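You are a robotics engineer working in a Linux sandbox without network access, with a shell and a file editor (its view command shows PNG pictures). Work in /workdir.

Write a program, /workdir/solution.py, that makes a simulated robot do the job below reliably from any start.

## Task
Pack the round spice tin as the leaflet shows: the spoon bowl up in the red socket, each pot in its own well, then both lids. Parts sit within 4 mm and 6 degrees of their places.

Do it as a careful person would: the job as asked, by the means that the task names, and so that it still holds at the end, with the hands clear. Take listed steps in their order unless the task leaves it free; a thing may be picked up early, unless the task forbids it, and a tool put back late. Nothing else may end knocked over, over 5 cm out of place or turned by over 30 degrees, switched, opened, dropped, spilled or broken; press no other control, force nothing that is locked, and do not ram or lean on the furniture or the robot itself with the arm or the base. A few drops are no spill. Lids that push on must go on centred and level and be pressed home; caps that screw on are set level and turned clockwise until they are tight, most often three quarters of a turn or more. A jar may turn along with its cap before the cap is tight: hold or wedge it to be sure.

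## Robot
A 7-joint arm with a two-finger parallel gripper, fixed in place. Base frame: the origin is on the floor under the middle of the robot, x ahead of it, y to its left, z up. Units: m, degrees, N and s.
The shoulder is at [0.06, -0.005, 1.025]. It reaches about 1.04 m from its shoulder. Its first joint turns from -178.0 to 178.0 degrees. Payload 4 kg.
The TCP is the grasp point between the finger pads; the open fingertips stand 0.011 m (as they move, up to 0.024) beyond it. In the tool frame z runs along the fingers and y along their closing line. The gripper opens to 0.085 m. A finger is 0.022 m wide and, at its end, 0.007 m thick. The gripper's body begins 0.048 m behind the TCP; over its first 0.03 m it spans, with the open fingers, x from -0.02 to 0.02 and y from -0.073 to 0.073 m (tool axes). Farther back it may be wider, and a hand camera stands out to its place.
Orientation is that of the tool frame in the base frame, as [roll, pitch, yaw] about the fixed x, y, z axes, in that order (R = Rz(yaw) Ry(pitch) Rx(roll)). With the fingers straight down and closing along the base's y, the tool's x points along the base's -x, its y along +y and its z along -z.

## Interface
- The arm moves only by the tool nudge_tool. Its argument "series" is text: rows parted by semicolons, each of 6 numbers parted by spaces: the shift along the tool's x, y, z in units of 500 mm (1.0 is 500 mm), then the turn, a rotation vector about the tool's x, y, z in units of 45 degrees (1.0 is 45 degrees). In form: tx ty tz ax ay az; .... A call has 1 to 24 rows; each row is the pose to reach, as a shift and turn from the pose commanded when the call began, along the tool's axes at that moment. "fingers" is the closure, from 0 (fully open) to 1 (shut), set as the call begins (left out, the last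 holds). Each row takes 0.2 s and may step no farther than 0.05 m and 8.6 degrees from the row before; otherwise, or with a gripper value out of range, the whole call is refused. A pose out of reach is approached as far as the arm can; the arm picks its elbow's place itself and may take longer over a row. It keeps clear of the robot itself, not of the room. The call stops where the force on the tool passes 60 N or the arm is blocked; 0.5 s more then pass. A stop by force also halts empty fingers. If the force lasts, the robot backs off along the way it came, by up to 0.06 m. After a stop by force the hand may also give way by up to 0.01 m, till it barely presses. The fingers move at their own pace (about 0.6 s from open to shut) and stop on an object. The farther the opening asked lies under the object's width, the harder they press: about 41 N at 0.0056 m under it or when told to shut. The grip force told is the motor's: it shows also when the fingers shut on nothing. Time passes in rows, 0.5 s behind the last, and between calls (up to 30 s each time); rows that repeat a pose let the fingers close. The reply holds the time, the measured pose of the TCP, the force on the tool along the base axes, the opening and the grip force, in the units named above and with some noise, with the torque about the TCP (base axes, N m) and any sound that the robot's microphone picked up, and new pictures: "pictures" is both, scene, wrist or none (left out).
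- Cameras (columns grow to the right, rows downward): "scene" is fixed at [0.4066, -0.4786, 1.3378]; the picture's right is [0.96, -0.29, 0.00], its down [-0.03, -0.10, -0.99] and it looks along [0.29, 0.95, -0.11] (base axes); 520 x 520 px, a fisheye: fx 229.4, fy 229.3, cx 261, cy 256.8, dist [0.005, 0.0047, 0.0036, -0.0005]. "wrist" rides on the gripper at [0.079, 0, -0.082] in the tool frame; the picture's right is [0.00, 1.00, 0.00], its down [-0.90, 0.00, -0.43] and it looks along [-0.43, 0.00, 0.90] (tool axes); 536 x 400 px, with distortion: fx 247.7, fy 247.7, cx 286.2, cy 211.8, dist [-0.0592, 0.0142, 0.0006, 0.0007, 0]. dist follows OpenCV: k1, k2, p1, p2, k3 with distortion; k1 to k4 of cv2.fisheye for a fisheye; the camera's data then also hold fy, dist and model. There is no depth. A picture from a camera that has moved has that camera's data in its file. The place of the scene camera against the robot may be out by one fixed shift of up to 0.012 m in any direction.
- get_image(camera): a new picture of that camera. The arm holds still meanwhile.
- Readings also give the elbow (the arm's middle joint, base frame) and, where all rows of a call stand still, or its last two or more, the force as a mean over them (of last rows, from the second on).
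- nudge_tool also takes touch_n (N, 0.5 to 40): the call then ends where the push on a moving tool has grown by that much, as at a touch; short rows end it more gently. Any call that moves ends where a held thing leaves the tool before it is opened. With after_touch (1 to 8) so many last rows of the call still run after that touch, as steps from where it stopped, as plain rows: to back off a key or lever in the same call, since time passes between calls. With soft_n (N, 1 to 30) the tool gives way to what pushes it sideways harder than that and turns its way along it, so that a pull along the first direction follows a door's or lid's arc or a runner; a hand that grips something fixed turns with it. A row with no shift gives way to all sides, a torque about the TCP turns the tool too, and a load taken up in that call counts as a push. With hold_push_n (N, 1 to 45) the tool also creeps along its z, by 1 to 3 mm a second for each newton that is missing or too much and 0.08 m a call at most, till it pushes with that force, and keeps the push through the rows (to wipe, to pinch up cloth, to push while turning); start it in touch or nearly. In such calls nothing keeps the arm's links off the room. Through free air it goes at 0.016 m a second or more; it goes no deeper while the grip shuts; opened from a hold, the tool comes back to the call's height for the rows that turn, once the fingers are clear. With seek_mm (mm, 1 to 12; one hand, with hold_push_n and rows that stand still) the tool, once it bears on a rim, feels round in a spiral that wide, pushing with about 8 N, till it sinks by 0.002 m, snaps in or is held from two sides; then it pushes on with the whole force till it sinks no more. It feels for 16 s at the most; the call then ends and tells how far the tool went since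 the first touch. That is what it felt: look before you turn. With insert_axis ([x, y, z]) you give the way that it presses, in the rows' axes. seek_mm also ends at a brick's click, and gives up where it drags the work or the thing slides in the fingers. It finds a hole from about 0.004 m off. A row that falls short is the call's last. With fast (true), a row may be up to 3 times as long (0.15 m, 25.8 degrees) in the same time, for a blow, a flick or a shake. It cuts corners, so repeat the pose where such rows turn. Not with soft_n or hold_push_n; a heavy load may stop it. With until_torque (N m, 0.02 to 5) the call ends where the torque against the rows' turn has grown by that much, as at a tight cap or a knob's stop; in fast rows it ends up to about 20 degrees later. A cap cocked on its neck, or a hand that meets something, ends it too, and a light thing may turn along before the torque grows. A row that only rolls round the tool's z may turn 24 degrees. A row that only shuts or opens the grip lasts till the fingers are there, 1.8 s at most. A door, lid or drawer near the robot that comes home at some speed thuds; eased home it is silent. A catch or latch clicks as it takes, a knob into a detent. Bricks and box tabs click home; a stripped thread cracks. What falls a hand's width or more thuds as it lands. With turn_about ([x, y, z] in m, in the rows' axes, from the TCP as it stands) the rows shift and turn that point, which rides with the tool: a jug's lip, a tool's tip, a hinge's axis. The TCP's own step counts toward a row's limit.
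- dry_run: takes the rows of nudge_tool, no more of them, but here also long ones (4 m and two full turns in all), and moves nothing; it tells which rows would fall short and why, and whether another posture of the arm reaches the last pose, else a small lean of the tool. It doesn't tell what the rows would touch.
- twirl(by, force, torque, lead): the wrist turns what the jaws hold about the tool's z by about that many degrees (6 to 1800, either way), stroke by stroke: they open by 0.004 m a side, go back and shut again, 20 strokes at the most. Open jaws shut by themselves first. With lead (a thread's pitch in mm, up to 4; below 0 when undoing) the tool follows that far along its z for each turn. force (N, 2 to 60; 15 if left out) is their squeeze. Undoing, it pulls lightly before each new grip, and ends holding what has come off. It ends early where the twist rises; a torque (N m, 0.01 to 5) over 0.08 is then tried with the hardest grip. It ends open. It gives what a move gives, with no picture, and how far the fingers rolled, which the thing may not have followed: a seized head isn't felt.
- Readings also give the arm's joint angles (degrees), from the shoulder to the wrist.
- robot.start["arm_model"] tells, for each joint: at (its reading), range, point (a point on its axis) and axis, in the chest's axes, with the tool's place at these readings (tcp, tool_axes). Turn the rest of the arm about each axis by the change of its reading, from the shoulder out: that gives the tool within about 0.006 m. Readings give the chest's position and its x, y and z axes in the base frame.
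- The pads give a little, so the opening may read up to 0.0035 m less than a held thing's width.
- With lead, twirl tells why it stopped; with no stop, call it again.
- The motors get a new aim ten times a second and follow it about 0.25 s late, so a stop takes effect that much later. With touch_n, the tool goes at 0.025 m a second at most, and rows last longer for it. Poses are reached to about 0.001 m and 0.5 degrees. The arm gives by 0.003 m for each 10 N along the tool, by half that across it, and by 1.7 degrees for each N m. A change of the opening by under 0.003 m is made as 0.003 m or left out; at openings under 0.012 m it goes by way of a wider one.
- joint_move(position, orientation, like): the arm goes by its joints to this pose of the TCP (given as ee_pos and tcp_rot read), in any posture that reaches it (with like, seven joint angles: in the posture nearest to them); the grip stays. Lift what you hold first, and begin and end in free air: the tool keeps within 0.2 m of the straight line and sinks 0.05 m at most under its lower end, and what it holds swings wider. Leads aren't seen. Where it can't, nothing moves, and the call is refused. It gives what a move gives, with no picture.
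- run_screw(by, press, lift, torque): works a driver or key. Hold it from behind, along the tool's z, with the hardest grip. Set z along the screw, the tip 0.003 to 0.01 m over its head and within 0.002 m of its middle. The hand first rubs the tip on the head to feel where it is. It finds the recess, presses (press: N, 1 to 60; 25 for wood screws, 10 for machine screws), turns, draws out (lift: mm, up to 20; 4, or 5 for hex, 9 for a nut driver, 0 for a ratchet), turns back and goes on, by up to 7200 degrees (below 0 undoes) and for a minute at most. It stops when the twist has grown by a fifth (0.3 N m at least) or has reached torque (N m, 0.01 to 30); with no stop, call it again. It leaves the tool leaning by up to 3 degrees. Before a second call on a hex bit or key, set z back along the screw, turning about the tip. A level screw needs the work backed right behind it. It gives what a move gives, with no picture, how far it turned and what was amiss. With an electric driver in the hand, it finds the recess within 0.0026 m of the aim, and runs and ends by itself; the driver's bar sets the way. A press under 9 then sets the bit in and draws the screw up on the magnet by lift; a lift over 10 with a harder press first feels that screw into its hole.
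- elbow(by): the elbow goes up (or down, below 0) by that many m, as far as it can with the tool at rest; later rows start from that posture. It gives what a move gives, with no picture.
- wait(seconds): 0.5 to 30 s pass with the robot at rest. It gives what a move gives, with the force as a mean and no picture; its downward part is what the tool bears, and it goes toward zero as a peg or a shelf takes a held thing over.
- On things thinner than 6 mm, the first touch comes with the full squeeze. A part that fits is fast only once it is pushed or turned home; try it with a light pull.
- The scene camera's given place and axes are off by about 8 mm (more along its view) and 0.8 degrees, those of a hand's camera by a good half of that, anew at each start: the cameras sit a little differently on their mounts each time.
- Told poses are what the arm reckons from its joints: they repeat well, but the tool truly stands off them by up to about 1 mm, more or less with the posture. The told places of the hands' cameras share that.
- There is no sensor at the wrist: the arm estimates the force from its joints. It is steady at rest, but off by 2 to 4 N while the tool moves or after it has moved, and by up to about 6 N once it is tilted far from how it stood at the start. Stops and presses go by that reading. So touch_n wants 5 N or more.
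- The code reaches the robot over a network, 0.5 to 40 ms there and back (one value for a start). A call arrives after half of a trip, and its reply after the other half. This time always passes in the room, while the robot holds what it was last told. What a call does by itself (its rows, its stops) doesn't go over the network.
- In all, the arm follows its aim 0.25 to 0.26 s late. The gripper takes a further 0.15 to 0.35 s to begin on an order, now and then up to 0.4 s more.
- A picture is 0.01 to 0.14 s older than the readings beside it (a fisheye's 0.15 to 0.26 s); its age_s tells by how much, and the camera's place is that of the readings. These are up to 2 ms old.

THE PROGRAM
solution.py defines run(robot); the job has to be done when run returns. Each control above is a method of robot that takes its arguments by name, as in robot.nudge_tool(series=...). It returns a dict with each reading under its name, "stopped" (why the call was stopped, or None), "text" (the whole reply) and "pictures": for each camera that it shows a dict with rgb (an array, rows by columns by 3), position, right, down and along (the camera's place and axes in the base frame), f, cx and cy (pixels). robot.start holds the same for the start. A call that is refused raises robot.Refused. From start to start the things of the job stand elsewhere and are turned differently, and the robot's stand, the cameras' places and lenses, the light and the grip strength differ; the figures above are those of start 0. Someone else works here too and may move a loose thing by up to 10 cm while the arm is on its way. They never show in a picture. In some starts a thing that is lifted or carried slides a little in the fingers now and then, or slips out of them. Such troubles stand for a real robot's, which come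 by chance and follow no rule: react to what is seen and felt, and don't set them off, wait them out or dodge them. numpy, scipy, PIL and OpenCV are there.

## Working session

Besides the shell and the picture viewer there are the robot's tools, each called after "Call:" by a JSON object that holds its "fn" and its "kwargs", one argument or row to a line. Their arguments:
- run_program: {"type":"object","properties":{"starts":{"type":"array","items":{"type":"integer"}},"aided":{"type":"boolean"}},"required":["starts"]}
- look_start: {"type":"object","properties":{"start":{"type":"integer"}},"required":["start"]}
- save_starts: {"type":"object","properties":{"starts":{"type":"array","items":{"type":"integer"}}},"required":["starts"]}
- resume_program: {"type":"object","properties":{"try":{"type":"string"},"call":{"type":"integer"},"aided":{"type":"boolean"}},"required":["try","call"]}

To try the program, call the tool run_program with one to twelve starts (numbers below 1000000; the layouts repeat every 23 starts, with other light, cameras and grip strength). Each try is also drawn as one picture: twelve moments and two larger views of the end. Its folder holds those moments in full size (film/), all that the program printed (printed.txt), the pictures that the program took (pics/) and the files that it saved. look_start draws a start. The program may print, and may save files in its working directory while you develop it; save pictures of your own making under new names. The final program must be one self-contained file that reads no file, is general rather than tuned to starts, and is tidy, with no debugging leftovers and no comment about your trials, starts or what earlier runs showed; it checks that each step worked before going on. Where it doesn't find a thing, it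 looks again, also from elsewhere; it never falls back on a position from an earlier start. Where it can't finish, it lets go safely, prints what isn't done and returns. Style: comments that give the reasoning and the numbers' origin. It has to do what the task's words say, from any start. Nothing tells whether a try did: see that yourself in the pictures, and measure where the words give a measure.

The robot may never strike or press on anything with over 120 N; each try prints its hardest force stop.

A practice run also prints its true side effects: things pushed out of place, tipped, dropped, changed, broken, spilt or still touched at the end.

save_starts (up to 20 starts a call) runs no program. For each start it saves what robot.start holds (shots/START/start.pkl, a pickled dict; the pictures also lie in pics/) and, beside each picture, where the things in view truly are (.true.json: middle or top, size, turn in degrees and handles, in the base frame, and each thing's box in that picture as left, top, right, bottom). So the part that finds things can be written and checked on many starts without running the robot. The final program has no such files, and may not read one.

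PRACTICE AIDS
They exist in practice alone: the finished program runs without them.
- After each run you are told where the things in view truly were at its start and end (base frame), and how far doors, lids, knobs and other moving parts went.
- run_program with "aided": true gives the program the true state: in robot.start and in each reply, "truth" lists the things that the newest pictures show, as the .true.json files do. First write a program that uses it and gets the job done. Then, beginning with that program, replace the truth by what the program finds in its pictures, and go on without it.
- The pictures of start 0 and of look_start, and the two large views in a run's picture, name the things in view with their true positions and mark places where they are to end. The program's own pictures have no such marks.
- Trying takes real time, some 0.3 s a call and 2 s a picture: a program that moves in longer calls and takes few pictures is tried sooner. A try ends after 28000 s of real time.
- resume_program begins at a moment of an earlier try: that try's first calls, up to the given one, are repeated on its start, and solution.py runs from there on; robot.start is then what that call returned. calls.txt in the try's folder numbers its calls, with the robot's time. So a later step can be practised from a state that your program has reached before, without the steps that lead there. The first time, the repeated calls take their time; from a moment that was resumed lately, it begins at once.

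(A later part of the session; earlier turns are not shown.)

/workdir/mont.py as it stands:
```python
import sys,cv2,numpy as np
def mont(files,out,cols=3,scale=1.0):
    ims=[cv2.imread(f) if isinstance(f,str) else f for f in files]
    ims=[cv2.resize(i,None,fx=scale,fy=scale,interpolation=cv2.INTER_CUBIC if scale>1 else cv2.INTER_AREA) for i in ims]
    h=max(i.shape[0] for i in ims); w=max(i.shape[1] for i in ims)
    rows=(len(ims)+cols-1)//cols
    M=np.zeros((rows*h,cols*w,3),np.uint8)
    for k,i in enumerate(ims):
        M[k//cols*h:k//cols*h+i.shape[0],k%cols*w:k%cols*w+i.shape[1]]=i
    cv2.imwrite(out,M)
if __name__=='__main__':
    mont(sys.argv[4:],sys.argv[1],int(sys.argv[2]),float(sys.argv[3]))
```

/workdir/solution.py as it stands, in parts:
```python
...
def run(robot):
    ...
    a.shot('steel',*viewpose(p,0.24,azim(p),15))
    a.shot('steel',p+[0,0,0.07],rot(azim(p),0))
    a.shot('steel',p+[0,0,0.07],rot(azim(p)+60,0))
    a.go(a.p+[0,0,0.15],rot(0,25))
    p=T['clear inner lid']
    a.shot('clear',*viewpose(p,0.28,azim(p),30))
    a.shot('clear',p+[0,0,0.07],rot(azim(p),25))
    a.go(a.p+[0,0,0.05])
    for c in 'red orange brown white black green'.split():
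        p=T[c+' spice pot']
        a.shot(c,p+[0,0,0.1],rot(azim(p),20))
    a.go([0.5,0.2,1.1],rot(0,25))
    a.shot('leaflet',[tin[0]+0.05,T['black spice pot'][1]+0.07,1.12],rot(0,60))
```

Call:
{"fn": "run_program", "kwargs": {
  "starts": [0,1],
  "aided": true
}}

```text
start 0: the program ran to its end; ended at 89 s after 38 calls; force stops 0; side effects: none; picture: runs/006_start0/film.png
truly, at the start (base frame, m): round spice tin middle [0.568, 0.124, 0.832], turned -90.0 degrees; white spice pot middle [0.642, 0.279, 0.816], turned -90.0 degrees; yellow spice pot middle [0.518, -0.028, 0.816], turned -90.0 degrees; red spice pot middle [0.47, 0.366, 0.816], turned 100.0 degrees; green spice pot middle [0.494, 0.279, 0.816], turned -90.0 degrees; brown spice pot middle [0.638, 0.356, 0.816], turned -90.0 degrees; black spice pot middle [0.568, 0.274, 0.816], turned -90.0 degrees; orange spice pot middle [0.568, 0.351, 0.816], turned -90.0 degrees; brass spice spoon middle [0.618, -0.029, 0.822], turned -90.0 degrees; clear inner lid middle [0.568, 0.504, 0.798], turned -90.0 degrees; steel tin lid middle [0.564, -0.218, 0.807], turned -119.0 degrees; long blue board middle [0.568, 0.144, 0.784], turned -90.0 degrees; spoon rest middle [0.618, -0.028, 0.8], turned -90.0 degrees; spice leaflet middle [0.78, 0.34, 0.913], turned -90.0 degrees
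truly, at the end (base frame, m): round spice tin middle [0.568, 0.124, 0.832], turned -90.0 degrees; white spice pot middle [0.642, 0.279, 0.816], turned -90.0 degrees; yellow spice pot middle [0.518, -0.028, 0.816], turned -90.0 degrees; red spice pot middle [0.47, 0.366, 0.816], turned 100.0 degrees; green spice pot middle [0.494, 0.279, 0.816], turned -90.0 degrees; brown spice pot middle [0.638, 0.356, 0.816], turned -90.0 degrees; orange spice pot middle [0.568, 0.351, 0.816], turned -90.0 degrees; brass spice spoon middle [0.618, -0.029, 0.822], turned -90.0 degrees; clear inner lid middle [0.568, 0.504, 0.798], turned -90.0 degrees; steel tin lid middle [0.564, -0.218, 0.807], turned -119.0 degrees; spice leaflet middle [0.78, 0.34, 0.913], turned -90.0 degrees; kettle switch middle [0.958, 0.231, 0.986], turned to -0.0 degrees (shut 0.0, open 14.0); long blue board middle [0.568, 0.144, 0.784], turned -90.0 degrees; kettle lid middle [1.01, 0.305, 0.988], turned to -0.0 degrees (shut 0.0, open 82.0)
truly, parts that move: dial turns from 0 (shut) to 355 (open) degrees: 0 at the start, 0 to 0 on the way, 0 at the end; kettle lid turns from 0 (shut) to 82 (open) degrees: -0 at the start, -0 to -0 on the way, -0 at the end; kettle switch turns from 0 (shut) to 14 (open) degrees: -0 at the start, -0 to -0 on the way, -0 at the end
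.7] [-0.3, 0.9, -1.2] reach 0.482
spoon [0.5635, -0.0271, 0.9214] [-180.0, -13.1, 0.2] 0.0851 [-11.5, 25.8, -10.9, 100.1, 6.3, 41.6, -1.9] err [-0.6 -0.9  0.9] [-1.3, 1.0, 0.1] reach 0.477
spoon [0.6179, -0.0273, 0.8995] [179.9, -0.1, 0.2] 0.0851 [-7.9, 41.2, -9.2, 74.5, 6.8, 64.7, -1.9] err [ 0.1 -0.7  0.5] [-1.2, 0.0, -0.6] reach 0.588
spoon [0.6189, -0.027, 0.899] [179.8, 0.2, -79.8] 0.0851 [3.1, 41.1, 11.3, 74.4, -8.2, 65.5, -70.9] err [-0.9 -1.   1. ] [-1.2, 0.1, -0.2] reach 0.588
spoon [0.6186, -0.027, 0.8995] [179.9, 0.1, -139.8] 0.0851 [11.2, 42.3, 26.5, 75.2, -19.2, 66.9, -122.9] err [-0.6 -1.   0.5] [-0.2, 0.3, -1.0] reach 0.588
steel [0.5097, -0.1941, 0.947] [179.9, -15.1, -22.6] 0.0851 [-24.1, 20.5, -0.6, 103.0, 0.0, 41.5, 0.9] err [-0.7 -0.7  0.3] [-1.6, 0.3, -1.1] reach 0.464
steel [0.5648, -0.2166, 0.8768] [180.0, 0.0, -22.6] 0.0851 [-23.2, 41.1, 0.3, 78.6, -0.2, 60.3, 0.9] err [-0.8 -1.4  0.2] [-1.0, 0.5, -0.8] reach 0.570
steel [0.5648, -0.2178, 0.8767] [179.8, 0.0, 37.2] 0.0851 [-31.5, 42.1, -14.7, 78.4, 11.4, 60.7, 52.2] err [-0.8 -0.2  0.3] [-0.2, 0.7, -1.3] reach 0.570
clear [0.4922, 0.4301, 0.9561] [-179.8, -29.8, 45.0] 0.0851 [31.7, 29.0, -19.0, 95.6, 20.2, 28.0, -16.5] err [ 1.3 -0.7  0.3] [-2.4, 1.4, -0.2] reach 0.500
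clear [0.5666, 0.5046, 0.8677] [179.9, -24.9, 45.2] 0.0851 [36.3, 49.5, -16.8, 71.7, 21.3, 36.5, -14.0] err [ 1.4 -0.6  0.3] [-2.7, 0.4, 0.0] reach 0.601
red [0.4689, 0.3661, 0.9157] [-180.0, -20.3, 42.5] 0.0851 [28.5, 28.9, -19.0, 99.9, 17.4, 33.2, -14.1] err [ 1.1 -0.1  0.3] [-1.4, 1.1, 1.0] reach 0.483
orange [0.5672, 0.3516, 0.9156] [179.9, -19.8, 35.4] 0.0851 [23.6, 36.8, -18.1, 85.2, 17.3, 40.5, -12.3] err [ 0.8 -0.6  0.4] [-1.8, 0.2, -0.3] reach 0.546
brown [0.6371, 0.3565, 0.9154] [179.9, -19.9, 32.3] 0.0851 [22.9, 44.1, -16.9, 70.6, 16.6, 47.4, -10.2] err [ 0.9 -0.5  0.6] [-3.1, 0.8, 0.0] reach 0.604
white [0.6415, 0.28, 0.9153] [179.8, -20.0, 26.1] 0.0851 [16.9, 39.8, -15.5, 79.1, 15.3, 42.9, -10.6] err [ 0.5 -1.   0.7] [-0.8, 0.7, -0.7] reach 0.571
black [0.5671, 0.2746, 0.9151] [179.8, -19.9, 28.9] 0.0851 [17.6, 31.9, -16.3, 94.1, 15.5, 35.9, -12.1] err [ 0.9 -0.6  0.9] [-1.2, 0.4, -1.3] reach 0.507
green [0.4934, 0.2791, 0.9155] [179.9, -19.9, 33.4] 0.0851 [19.5, 25.2, -17.9, 105.9, 15.6, 30.8, -13.1] err [ 0.6 -0.1  0.5] [-0.7, 0.6, -0.9] reach 0.451
leaflet [0.6171, 0.3447, 1.1195] [180.0, -60.0, 0.1] 0.0851 [63.6, 23.7, 19.7, 92.9, 64.1, 37.1, -92.7] err [ 0.9 -0.7  0.5] [-2.6, -0.5, -1.3] reach 0.518

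start 1: the program ran to its end; ended at 85 s after 38 calls; force stops 0; side effects: none; picture: runs/006_start1/film.png
truly, at the start (base frame, m): round spice tin middle [0.624, 0.078, 0.832], turned -94.0 degrees; white spice pot middle [0.742, 0.229, 0.816], turned -90.0 degrees; yellow spice pot middle [0.632, -0.12, 0.816], turned 96.0 degrees; red spice pot middle [0.598, 0.306, 0.816], turned -90.0 degrees; green spice pot middle [0.594, 0.229, 0.816], turned -90.0 degrees; brown spice pot middle [0.738, 0.306, 0.816], turned -90.0 degrees; black spice pot middle [0.668, 0.224, 0.816], turned -90.0 degrees; orange spice pot middle [0.668, 0.301, 0.816], turned -90.0 degrees; brass spice spoon middle [0.718, -0.079, 0.822], turned -90.0 degrees; clear inner lid middle [0.668, 0.454, 0.798], turned -90.0 degrees; steel tin lid middle [0.668, -0.321, 0.807], turned 74.0 degrees
truly, at the end (base frame, m): round spice tin middle [0.624, 0.078, 0.832], turned -94.0 degrees; white spice pot middle [0.742, 0.229, 0.816], turned -90.0 degrees; yellow spice pot middle [0.632, -0.12, 0.816], turned 96.0 degrees; red spice pot middle [0.598, 0.306, 0.816], turned -90.0 degrees; green spice pot middle [0.594, 0.229, 0.816], turned -90.0 degrees; brown spice pot middle [0.738, 0.306, 0.816], turned -90.0 degrees; black spice pot middle [0.668, 0.224, 0.816], turned -90.0 degrees; orange spice pot middle [0.668, 0.301, 0.816], turned -90.0 degrees; brass spice spoon middle [0.718, -0.079, 0.822], turned -90.0 degrees; clear inner lid middle [0.668, 0.454, 0.798], turned -90.0 degrees; steel tin lid middle [0.668, -0.321, 0.807], turned 74.0 degrees; spice leaflet middle [0.88, 0.29, 0.913], turned -90.0 degrees; long blue board middle [0.668, 0.094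, 0.784], turned -90.0 degrees; kettle switch middle [1.058, 0.181, 0.986], turned to -0.0 degrees (shut 0.0, open 14.0)
truly, parts that move: dial turns from 0 (shut) to 355 (open) degrees: 0 at the start, 0 to 0 on the way, 0 at the end; kettle lid turns from 0 (shut) to 82 (open) degrees: -0 at the start, -0 to -0 on the way, -0 at the end; kettle switch turns from 0 (shut) to 14 (open) degrees: -0 at the start, -0 to -0 on the way, -0 at the end
.2] reach 0.518
spoon [0.6621, -0.0791, 0.9234] [179.9, -13.2, -0.2] 0.0853 [-22.9, 39.9, -26.0, 77.8, 19.5, 53.2, -6.0] err [ 0.8  1.1 -1.1] [-0.4, -0.5, -0.8] reach 0.574
spoon [0.7177, -0.079, 0.9008] [180.0, -0.1, -0.1] 0.0853 [-13.1, 58.0, -20.0, 41.5, 17.0, 82.4, -0.2] err [ 0.3  1.  -0.8] [-1.6, -1.3, -0.2] reach 0.687
spoon [0.7181, -0.079, 0.901] [-179.6, 0.0, -80.1] 0.0853 [-8.3, 56.5, -4.1, 42.3, 3.4, 81.0, -74.6] err [-0.1  1.  -1. ] [-1.3, -0.5, -0.2] reach 0.687
spoon [0.7177, -0.0789, 0.9013] [-179.6, 0.1, -140.0] 0.0853 [-5.0, 56.2, 5.9, 42.6, -4.7, 81.0, -131.1] err [ 0.3  0.9 -1.3] [-0.4, -0.7, -0.8] reach 0.687
steel [0.6133, -0.2936, 0.9483] [-179.9, -15.2, -27.5] 0.0853 [-34.8, 37.7, -12.1, 74.0, 9.5, 54.0, -5.9] err [ 1.7  0.1 -1. ] [-0.7, -0.2, -0.5] reach 0.589
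steel [0.6668, -0.3215, 0.8781] [179.9, 0.0, -27.5] 0.0853 [-30.4, 63.1, -9.8, 32.7, 8.9, 84.6, -2.4] err [ 1.2  0.5 -1.1] [-1.1, -0.4, 0.4] reach 0.704
steel [0.6669, -0.3215, 0.8786] [179.6, -0.1, 32.4] 0.0853 [-32.4, 63.3, -18.0, 33.3, 16.2, 84.3, 55.0] err [ 1.1  0.5 -1.6] [0.0, 0.5, -0.3] reach 0.704
clear [0.584, 0.3901, 0.9562] [180.0, -30.1, 36.6] 0.0853 [25.2, 33.9, -18.2, 86.8, 20.5, 31.6, -15.9] err [-0.1  0.4  0.2] [-0.4, -1.4, -0.6] reach 0.540
clear [0.6688, 0.453, 0.8677] [179.9, -25.2, 37.1] 0.0853 [28.5, 55.3, -19.0, 59.4, 22.7, 42.9, -12.5] err [-0.8  1.   0.3] [-0.3, -1.1, -0.2] reach 0.643
red [0.5983, 0.3056, 0.916] [179.6, -20.4, 30.2] 0.0853 [18.2, 36.8, -18.8, 85.5, 18.8, 39.9, -13.8] err [-0.3  0.4 -0. ] [-0.7, -1.4, -0.2] reach 0.547
orange [0.6683, 0.3006, 0.9159] [179.7, -20.1, 26.7] 0.0853 [17.2, 44.1, -17.7, 70.9, 17.8, 47.2, -11.2] err [-0.3  0.4  0.1] [-1.0, -1.2, 0.4] reach 0.603
brown [0.7385, 0.3048, 0.9164] [179.7, -20.1, 24.5] 0.0853 [17.9, 53.4, -16.8, 51.3, 16.9, 57.0, -8.1] err [-0.5  1.2 -0.4] [-0.1, -0.5, -1.1] reach 0.665
white [0.7422, 0.2276, 0.9172] [-180.0, -20.0, 18.8] 0.0853 [10.7, 49.7, -17.6, 59.1, 17.2, 53.2, -9.1] err [-0.2  1.4 -1.2] [-0.5, -0.7, -0.8] reach 0.641
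black [0.6681, 0.2232, 0.9166] [-180.0, -20.0, 20.3] 0.0853 [10.1, 40.3, -17.7, 78.3, 17.3, 43.7, -12.0] err [-0.1  0.8 -0.6] [0.5, -1.1, -0.2] reach 0.573
green [0.5938, 0.2279, 0.9162] [179.8, -20.1, 23.5] 0.0853 [11.1, 32.4, -18.3, 93.3, 17.6, 36.5, -14.0] err [ 0.2  1.1 -0.2] [-0.3, -0.6, -1.4] reach 0.511
leaflet [0.6739, 0.2935, 1.1206] [179.5, -60.2, 0.2] 0.0853 [53.4, 24.2, 18.9, 92.0, 64.5, 29.6, -88.1] err [ 0.1  0.5 -0.6] [0.9, -0.8, -1.6] reach 0.521
```

```bash
cd /workdir; head -40 runs/006_start1/printed.txt; cat runs/006_start1/calls.txt | head -20; python3 - <<'E'
import pickle,cv2
from mont import mont
L=pickle.load(open('runs/006_start1/log.pkl','rb'))
ims=[r['pictures']['wrist']['rgb'][:,:,::-1] for n,r in L]
print([n for n,r in L])
mont(ims[:16],'v/a.png',4,0.9); mont(ims[16:],'v/b.png',4,0.9)
print(L[0][1]['truth'][:2])
E
```

```text
time_s: 6.5
ee_pos: [0.5006, 0.1199, 1.15]
tcp_rot: [-179.9, -24.8, 0.1]
force: [-0.5, -0.3, -1.4]
ft_torque: [-0.06, -0.25, -0.09]
finger_gap: 0.0853
finger_force: 0.0
joint angles: [22.4, 2.5, 1.7, 90.1, 9.2, 64.3, -22.8]
elbow: [0.0791, 0.0021, 1.445]
chest position: [-0.0001, 0.0, 1.0248]
chest axes: [[1.0, 0.0, 0.0], [0.0, 1.0, 0.0], [0.0, 0.0, 1.0]]
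survey [0.4985, -0.1505, 1.1506] [-179.9, -25.2, 0.0] 0.0853 [-3.2, 3.4, 25.1, 89.5, -14.4, 65.6, 31.5] err [ 1.5  0.5 -0.6] [-1.3, -0.1, -0.7] reach 0.530
survey [0.4996, 0.1206, 1.1502] [179.8, -25.2, -0.1] 0.0853 [21.0, 2.4, -0.4, 90.4, 10.2, 64.1, -24.1] err [ 0.4 -0.6 -0.2] [-0.4, -0.8, -0.2] reach 0.525
survey [0.4993, 0.4198, 1.1492] [179.8, -25.1, -0.1] 0.0853 [49.7, 30.3, -8.4, 52.5, 25.3, 83.6, -56.4] err [0.7 0.2 0.8] [-0.7, -0.4, 0.3] reach 0.664
tin [0.5686, 0.077, 0.9541] [179.9, -13.2, -0.1] 0.0853 [10.5, 23.9, 0.8, 95.4, 2.7, 47.8, -11.5] err [0.5 1.  0.2] [-0.1, -0.4, 0.3] reach 0.503
tin [0.516, 0.0779, 0.9531] [179.7, -35.3, 0.0] 0.0853 [37.6, 10.7, 25.4, 127.8, 24.7, 8.9, -37.3] err [ 0.2  0.1 -0.4] [0.3, -1.1, 0.2] reach 0.343
tin [0.6237, 0.0227, 0.9742] [179.9, -13.1, 89.7] 0.0853 [-26.4, 46.1, -47.4, 65.2, 19.6, 77.6, 75.8] err [0.3 0.5 0.1] [-0.9, -1.0, -0.8] reach 0.619
tin [0.6299, 0.0726, 0.9851] [-179.9, 5.3, 139.7] 0.0853 [-13.8, 45.3, -51.3, 65.2, 39.0, 82.2, 107.3] err [ 0.3  0.2 -0.8] [-0.6, 0.4, -0.3] reach 0.619
tin [0.6272, 0.0879, 1.0418] [179.6, 4.9, 70.1] 0.0853 [-2.5, 44.2, -36.6, 48.3, 28.5, 96.5, 46.4] err [ 0.5  0.2 -0.6] [-1.8, 0.0, -0.6] reach 0.672
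tin [0.6343, 0.0777, 1.0417] [179.7, 4.8, -0.1] 0.0853 [-0.2, 45.6, -22.8, 41.5, 15.1, 99.7, -14.9] err [ 0.5  0.3 -0.5] [-0.9, 0.8, -0.2] reach 0.689
tin [0.624, 0.1609, 0.9606] [180.0, -25.1, -90.1] 0.0853 [28.8, 50.5, 4.2, 48.9, 19.2, 92.0, -117.2] err [ 0.   0.3 -0.8] [0.2, 0.3, 0.5] reach 0.673
tin [0.6376, 0.0941, 0.9831] [180.0, -0.1, -130.0] 0.0853 [10.2, 40.9, 2.2, 58.3, -1.4, 81.0, -138.3] err [ 0.1  0.3 -0.1] [-0.8, 0.5, 0.1] reach 0.644
tin [0.5969, 0.1251, 0.9348] [-179.9, -13.2, -60.3] 0.0853 [16.0, 36.5, -7.3, 77.8, 19.2, 65.2, -90.1] err [-0.4  0.6 -0.5] [-1.0, -0.2, 0.3] reach 0.577
tin [0.5693, 0.0775, 0.9844] [179.9, -13.1, 0.1] 0.0429 [-9.1, 25.0, -27.8, 91.1, 18.2, 54.9, -24.2] err [-0.   0.5 -0.1] [-0.7, -1.1, -0.2] reach 0.518
tin [0.5693, 0.0775, 0.9844] [179.9, -13.1, 0.1] 0.0209 [-9.1, 25.0, -27.8, 91.1, 18.2, 54.9, -24.2] err [-0.   0.5 -0.1] [-0.7, -1.1, -0.1] reach 0.518
tin [0.5693, 0.0775, 0.9844] [179.9, -13.1, 0.1] 0.0 [-9.1, 25.0, -27.8, 91.1, 18.2, 54.9, -24.2] err [-0.   0.5 -0.1] [-0.6, -1.2, -0.2] reach 0.518
spoon [0.6621, -0.0791, 0.9234] [179.9, -13.2, -0.2] 0.0853 [-22.9, 39.9, -26.0, 77.8, 19.5, 53.2, -6.0] err [ 0.8  1.1 -1.1] [-0.4, -0.5, -0.8] reach 0.574
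spoon [0.7177, -0.079, 0.9008] [180.0, -0.1, -0.1] 0.0853 [-13.1, 58.0, -20.0, 41.5, 17.0, 82.4, -0.2] err [ 0.3  1.  -0.8] [-1.6, -1.3, -0.2] reach 0.687
spoon [0.7181, -0.079, 0.901] [-179.6, 0.0, -80.1] 0.0853 [-8.3, 56.5, -4.1, 42.3, 3.4, 81.0, -74.6] err [-0.1  1.  -1. ] [-1.3, -0.5, -0.2] reach 0.687
spoon [0.7177, -0.0789, 0.9013] [-179.6, 0.1, -140.0] 0.0853 [-5.0, 56.2, 5.9, 42.6, -4.7, 81.0, -131.1] err [ 0.3  0.9 -1.3] [-0.4, -0.7, -0.8] reach 0.687
steel [0.6133, -0.2936, 0.9483] [-179.9, -15.2, -27.5] 0.0853 [-34.8, 37.7, -12.1, 74.0, 9.5, 54.0, -5.9] err [ 1.7  0.1 -1. ] [-0.7, -0.2, -0.5] reach 0.589
steel [0.6668, -0.3215, 0.8781] [179.9, 0.0, -27.5] 0.0853 [-30.4, 63.1, -9.8, 32.7, 8.9, 84.6, -2.4] err [ 1.2  0.5 -1.1] [-1.1, -0.4, 0.4] reach 0.704
steel [0.6669, -0.3215, 0.8786] [179.6, -0.1, 32.4] 0.0853 [-32.4, 63.3, -18.0, 33.3, 16.2, 84.3, 55.0] err [ 1.1  0.5 -1.6] [0.0, 0.5, -0.3] reach 0.704
clear [0.584, 0.3901, 0.9562] [180.0, -30.1, 36.6] 0.0853 [25.2, 33.9, -18.2, 86.8, 20.5, 31.6, -15.9] err [-0.1  0.4  0.2] [-0.4, -1.4, -0.6] reach 0.540
clear [0.6688, 0.453, 0.8677] [179.9, -25.2, 37.1] 0.0853 [28.5, 55.3, -19.0, 59.4, 22.7, 42.9, -12.5] err [-0.8  1.   0.3] [-0.3, -1.1, -0.2] reach 0.643
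red [0.5983, 0.3056, 0.916] [179.6, -20.4, 30.2] 0.0853 [18.2, 36.8, -18.8, 85.5, 18.8, 39.9, -13.8] err [-0.3  0.4 -0. ] [-0.7, -1.4, -0.2] reach 0.547
orange [0.6683, 0.3006, 0.9159] [179.7, -20.1, 26.7] 0.0853 [17.2, 44.1, -17.7, 70.9, 17.8, 47.2, -11.2] err [-0.3  0.4  0.1] [-1.0, -1.2, 0.4] reach 0.603
brown [0.7385, 0.3048, 0.9164] [179.7, -20.1, 24.5] 0.0853 [17.9, 53.4, -16.8, 51.3, 16.9, 57.0, -8.1] err [-0.5  1.2 -0.4] [-0.1, -0.5, -1.1] reach 0.665
white [0.7422, 0.2276, 0.9172] [-180.0, -20.0, 18.8] 0.0853 [10.7, 49.7, -17.6, 59.1, 17.2, 53.2, -9.1] err [-0.2  1.4 -1.2] [-0.5, -0.7, -0.8] reach 0.641
black [0.6681, 0.2232, 0.9166] [-180.0, -20.0, 20.3] 0.0853 [10.1, 40.3, -17.7, 78.3, 17.3, 43.7, -12.0] err [-0.1  0.8 -0.6] [0.5, -1.1, -0.2] reach 0.573
1 6.5 s joint_move
2 8.6 s nudge_tool
3 10.9 s nudge_tool
4 13.2 s nudge_tool
5 15.3 s nudge_tool
6 17.2 s nudge_tool
7 19.0 s nudge_tool
8 22.7 s nudge_tool
9 25.0 s nudge_tool
10 27.7 s nudge_tool
11 30.4 s nudge_tool
12 33.8 s nudge_tool
13 35.9 s nudge_tool
14 38.6 s nudge_tool
15 41.1 s nudge_tool
16 42.6 s nudge_tool
17 44.2 s nudge_tool
18 45.1 s nudge_tool
19 47.0 s nudge_tool
20 48.6 s nudge_tool
['survey', 'survey', 'survey', 'tin', 'tin', 'tin', 'tin', 'tin', 'tin', 'tin', 'tin', 'tin', 'tin', 'tin', 'tin', 'spoon', 'spoon', 'spoon', 'spoon', 'steel', 'steel', 'steel', 'clear', 'clear', 'red', 'orange', 'brown', 'white', 'black', 'green', 'leaflet']
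[{'name': 'round spice tin', 'centre': [0.624, 0.078, 0.832], 'size': [0.192, 0.192, 0.086], 'yaw': -94.0, 'tilt': 0, 'foot_top_z': [0.789, 0.875]}, {'name': 'white spice pot', 'centre': [0.742, 0.229, 0.816], 'size': [0.051, 0.051, 0.055], 'yaw': -90.0, 'tilt': 0, 'foot_top_z': [0.789, 0.844]}]
```

View /workdir/v/a.png

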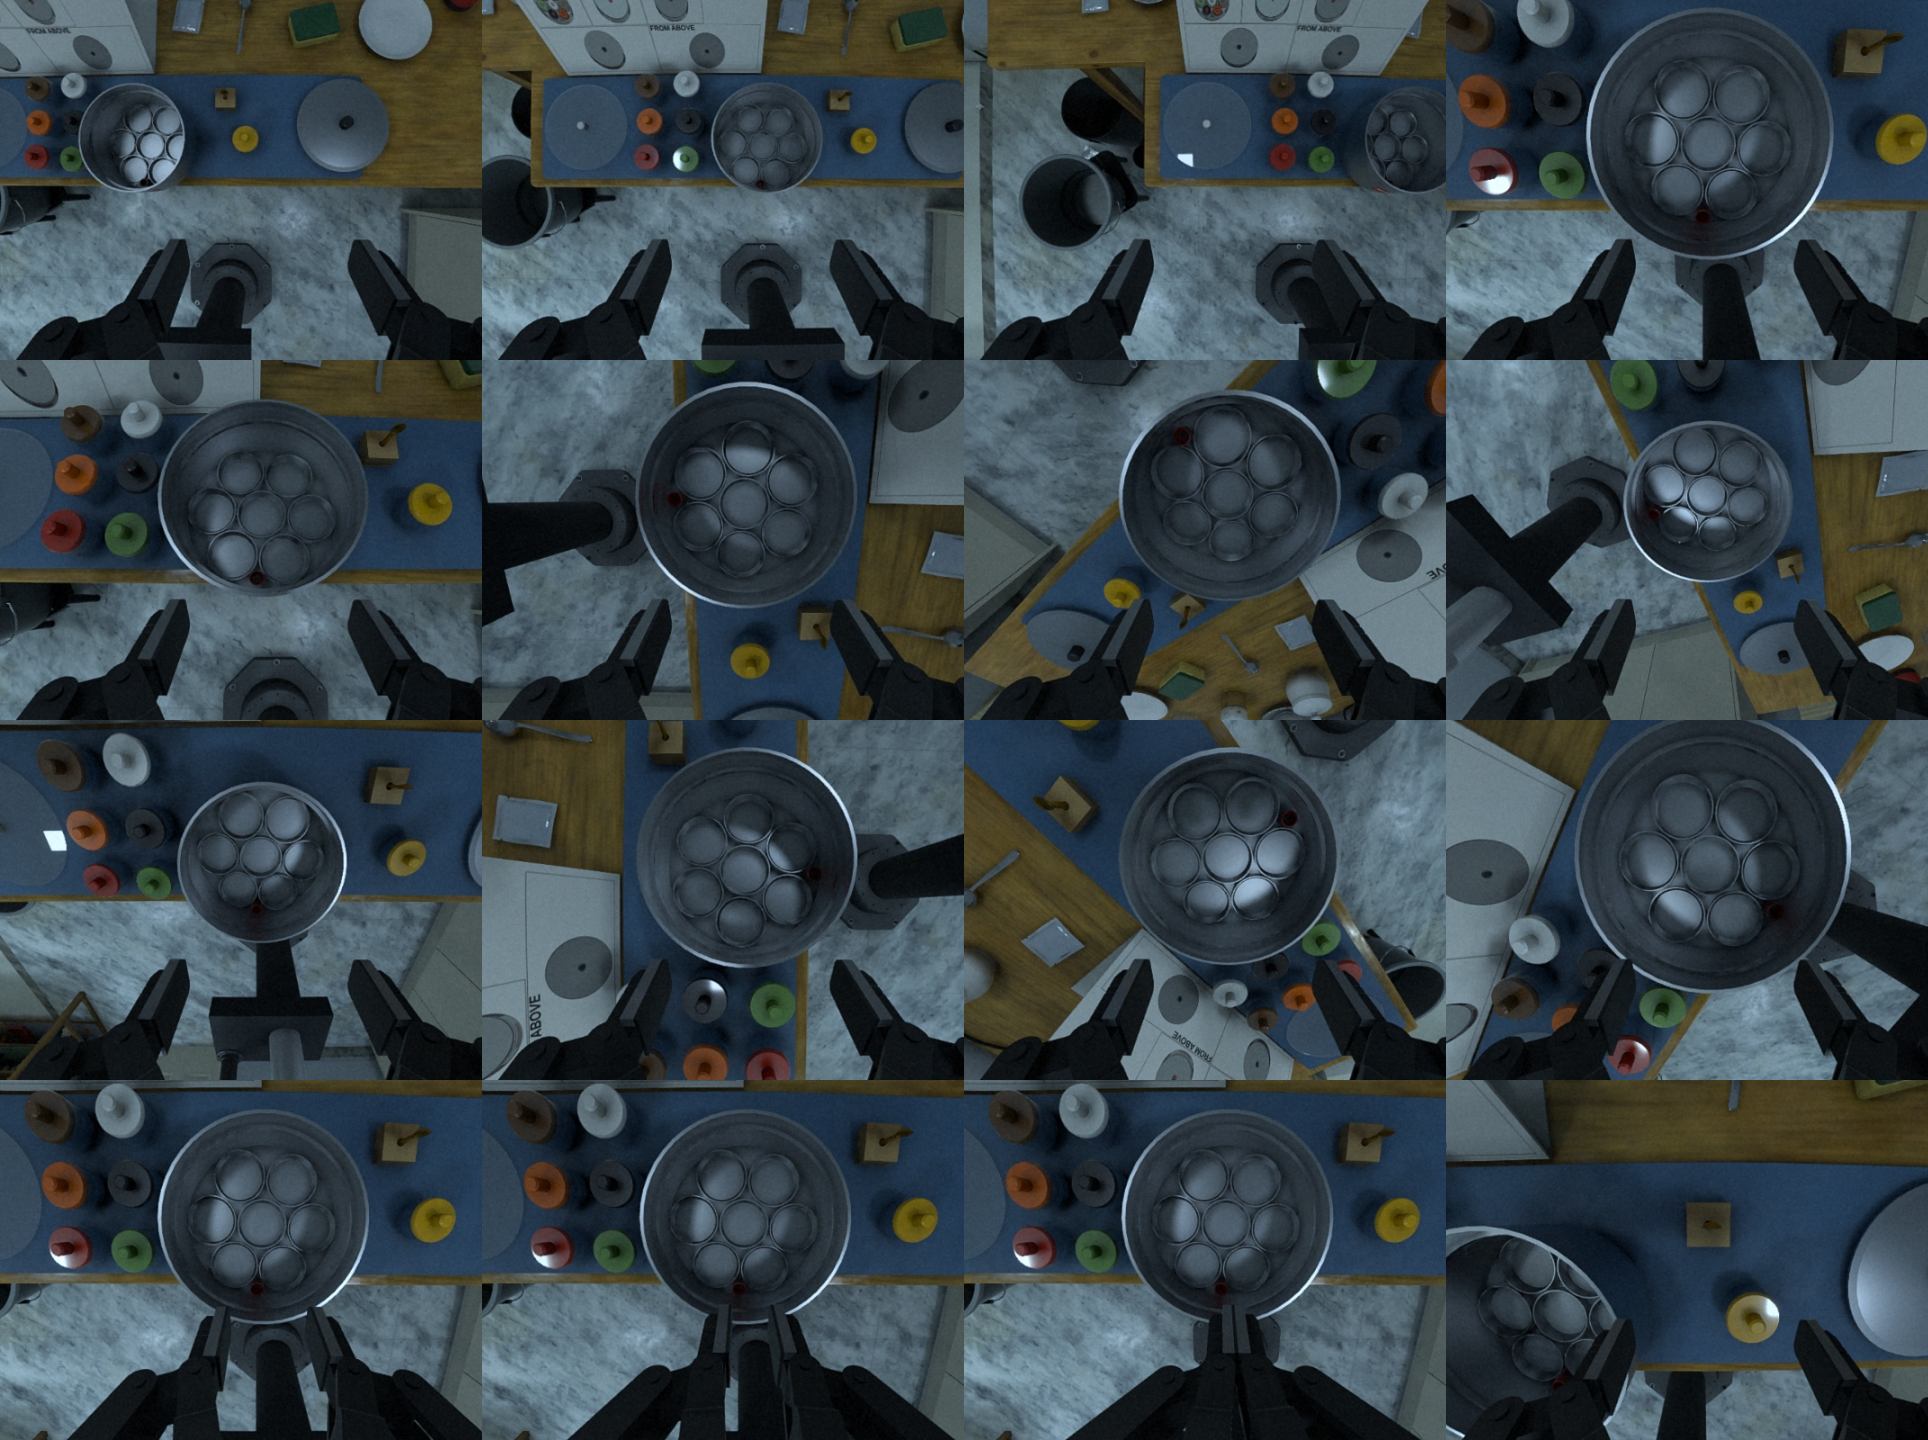

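View /workdir/v/b.png

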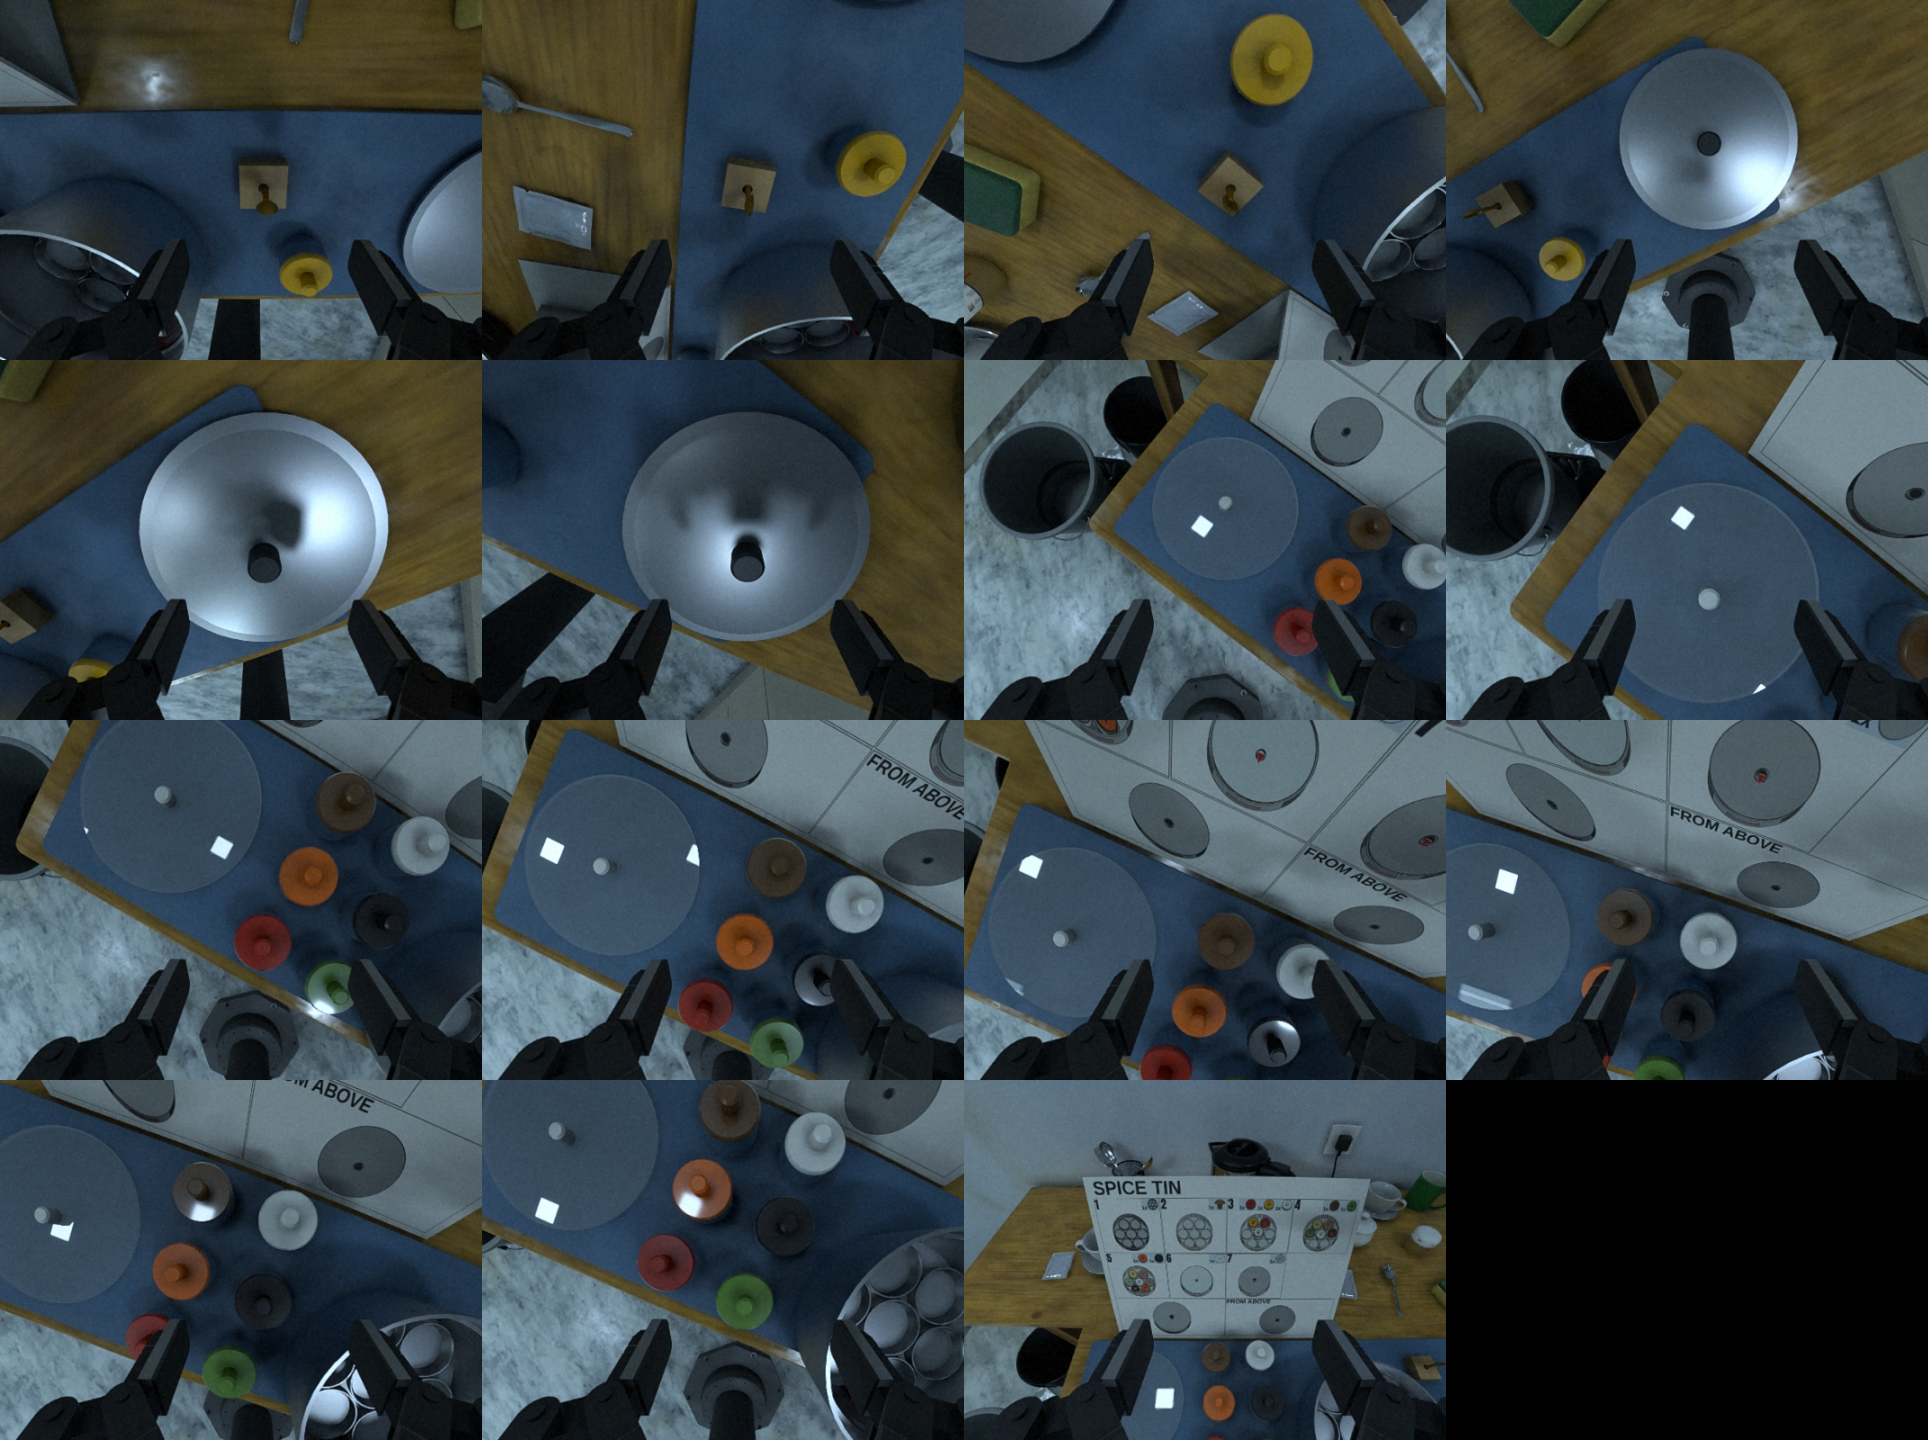

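```bash
cd /workdir; sed -i 's/^        print(name,r\[.ee_pos.\].*$/        pass/; /print(a.last\[.text.\])/d' solution.py; sed -i "s/for c in 'red orange brown white black green'.split():/for c in 'red orange brown white black green yellow'.split():\n        a.go(np.r_[a.p[:2],0.98])\n        p=T[c+' spice pot']\n        a.go(np.r_[p[:2],0.98],rot(azim(p),22))/" solution.py; tail -22 solution.py; cp solution.py explore1.py
```

```text
    a.shot('spoon',*viewpose(rest+[0,0,0.02],0.2,0,13))
    a.shot('spoon',rest+[0,0,0.1],rot(0,0))
    a.shot('spoon',rest+[0,0,0.1],rot(-80,0))
    a.shot('spoon',rest+[0,0,0.1],rot(-140,0))
    a.go(rest+[0,0,0.2],rot(-10,0))
    p=T['steel tin lid']
    a.shot('steel',*viewpose(p,0.24,azim(p),15))
    a.shot('steel',p+[0,0,0.07],rot(azim(p),0))
    a.shot('steel',p+[0,0,0.07],rot(azim(p)+60,0))
    a.go(a.p+[0,0,0.15],rot(0,25))
    p=T['clear inner lid']
    a.shot('clear',*viewpose(p,0.28,azim(p),30))
    a.shot('clear',p+[0,0,0.07],rot(azim(p),25))
    a.go(a.p+[0,0,0.05])
    for c in 'red orange brown white black green yellow'.split():
        a.go(np.r_[a.p[:2],0.98])
        p=T[c+' spice pot']
        a.go(np.r_[p[:2],0.98],rot(azim(p),22))
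        p=T[c+' spice pot']
        a.shot(c,p+[0,0,0.1],rot(azim(p),20))
    a.go([0.5,0.2,1.1],rot(0,25))
    a.shot('leaflet',[tin[0]+0.05,T['black spice pot'][1]+0.07,1.12],rot(0,60))
```

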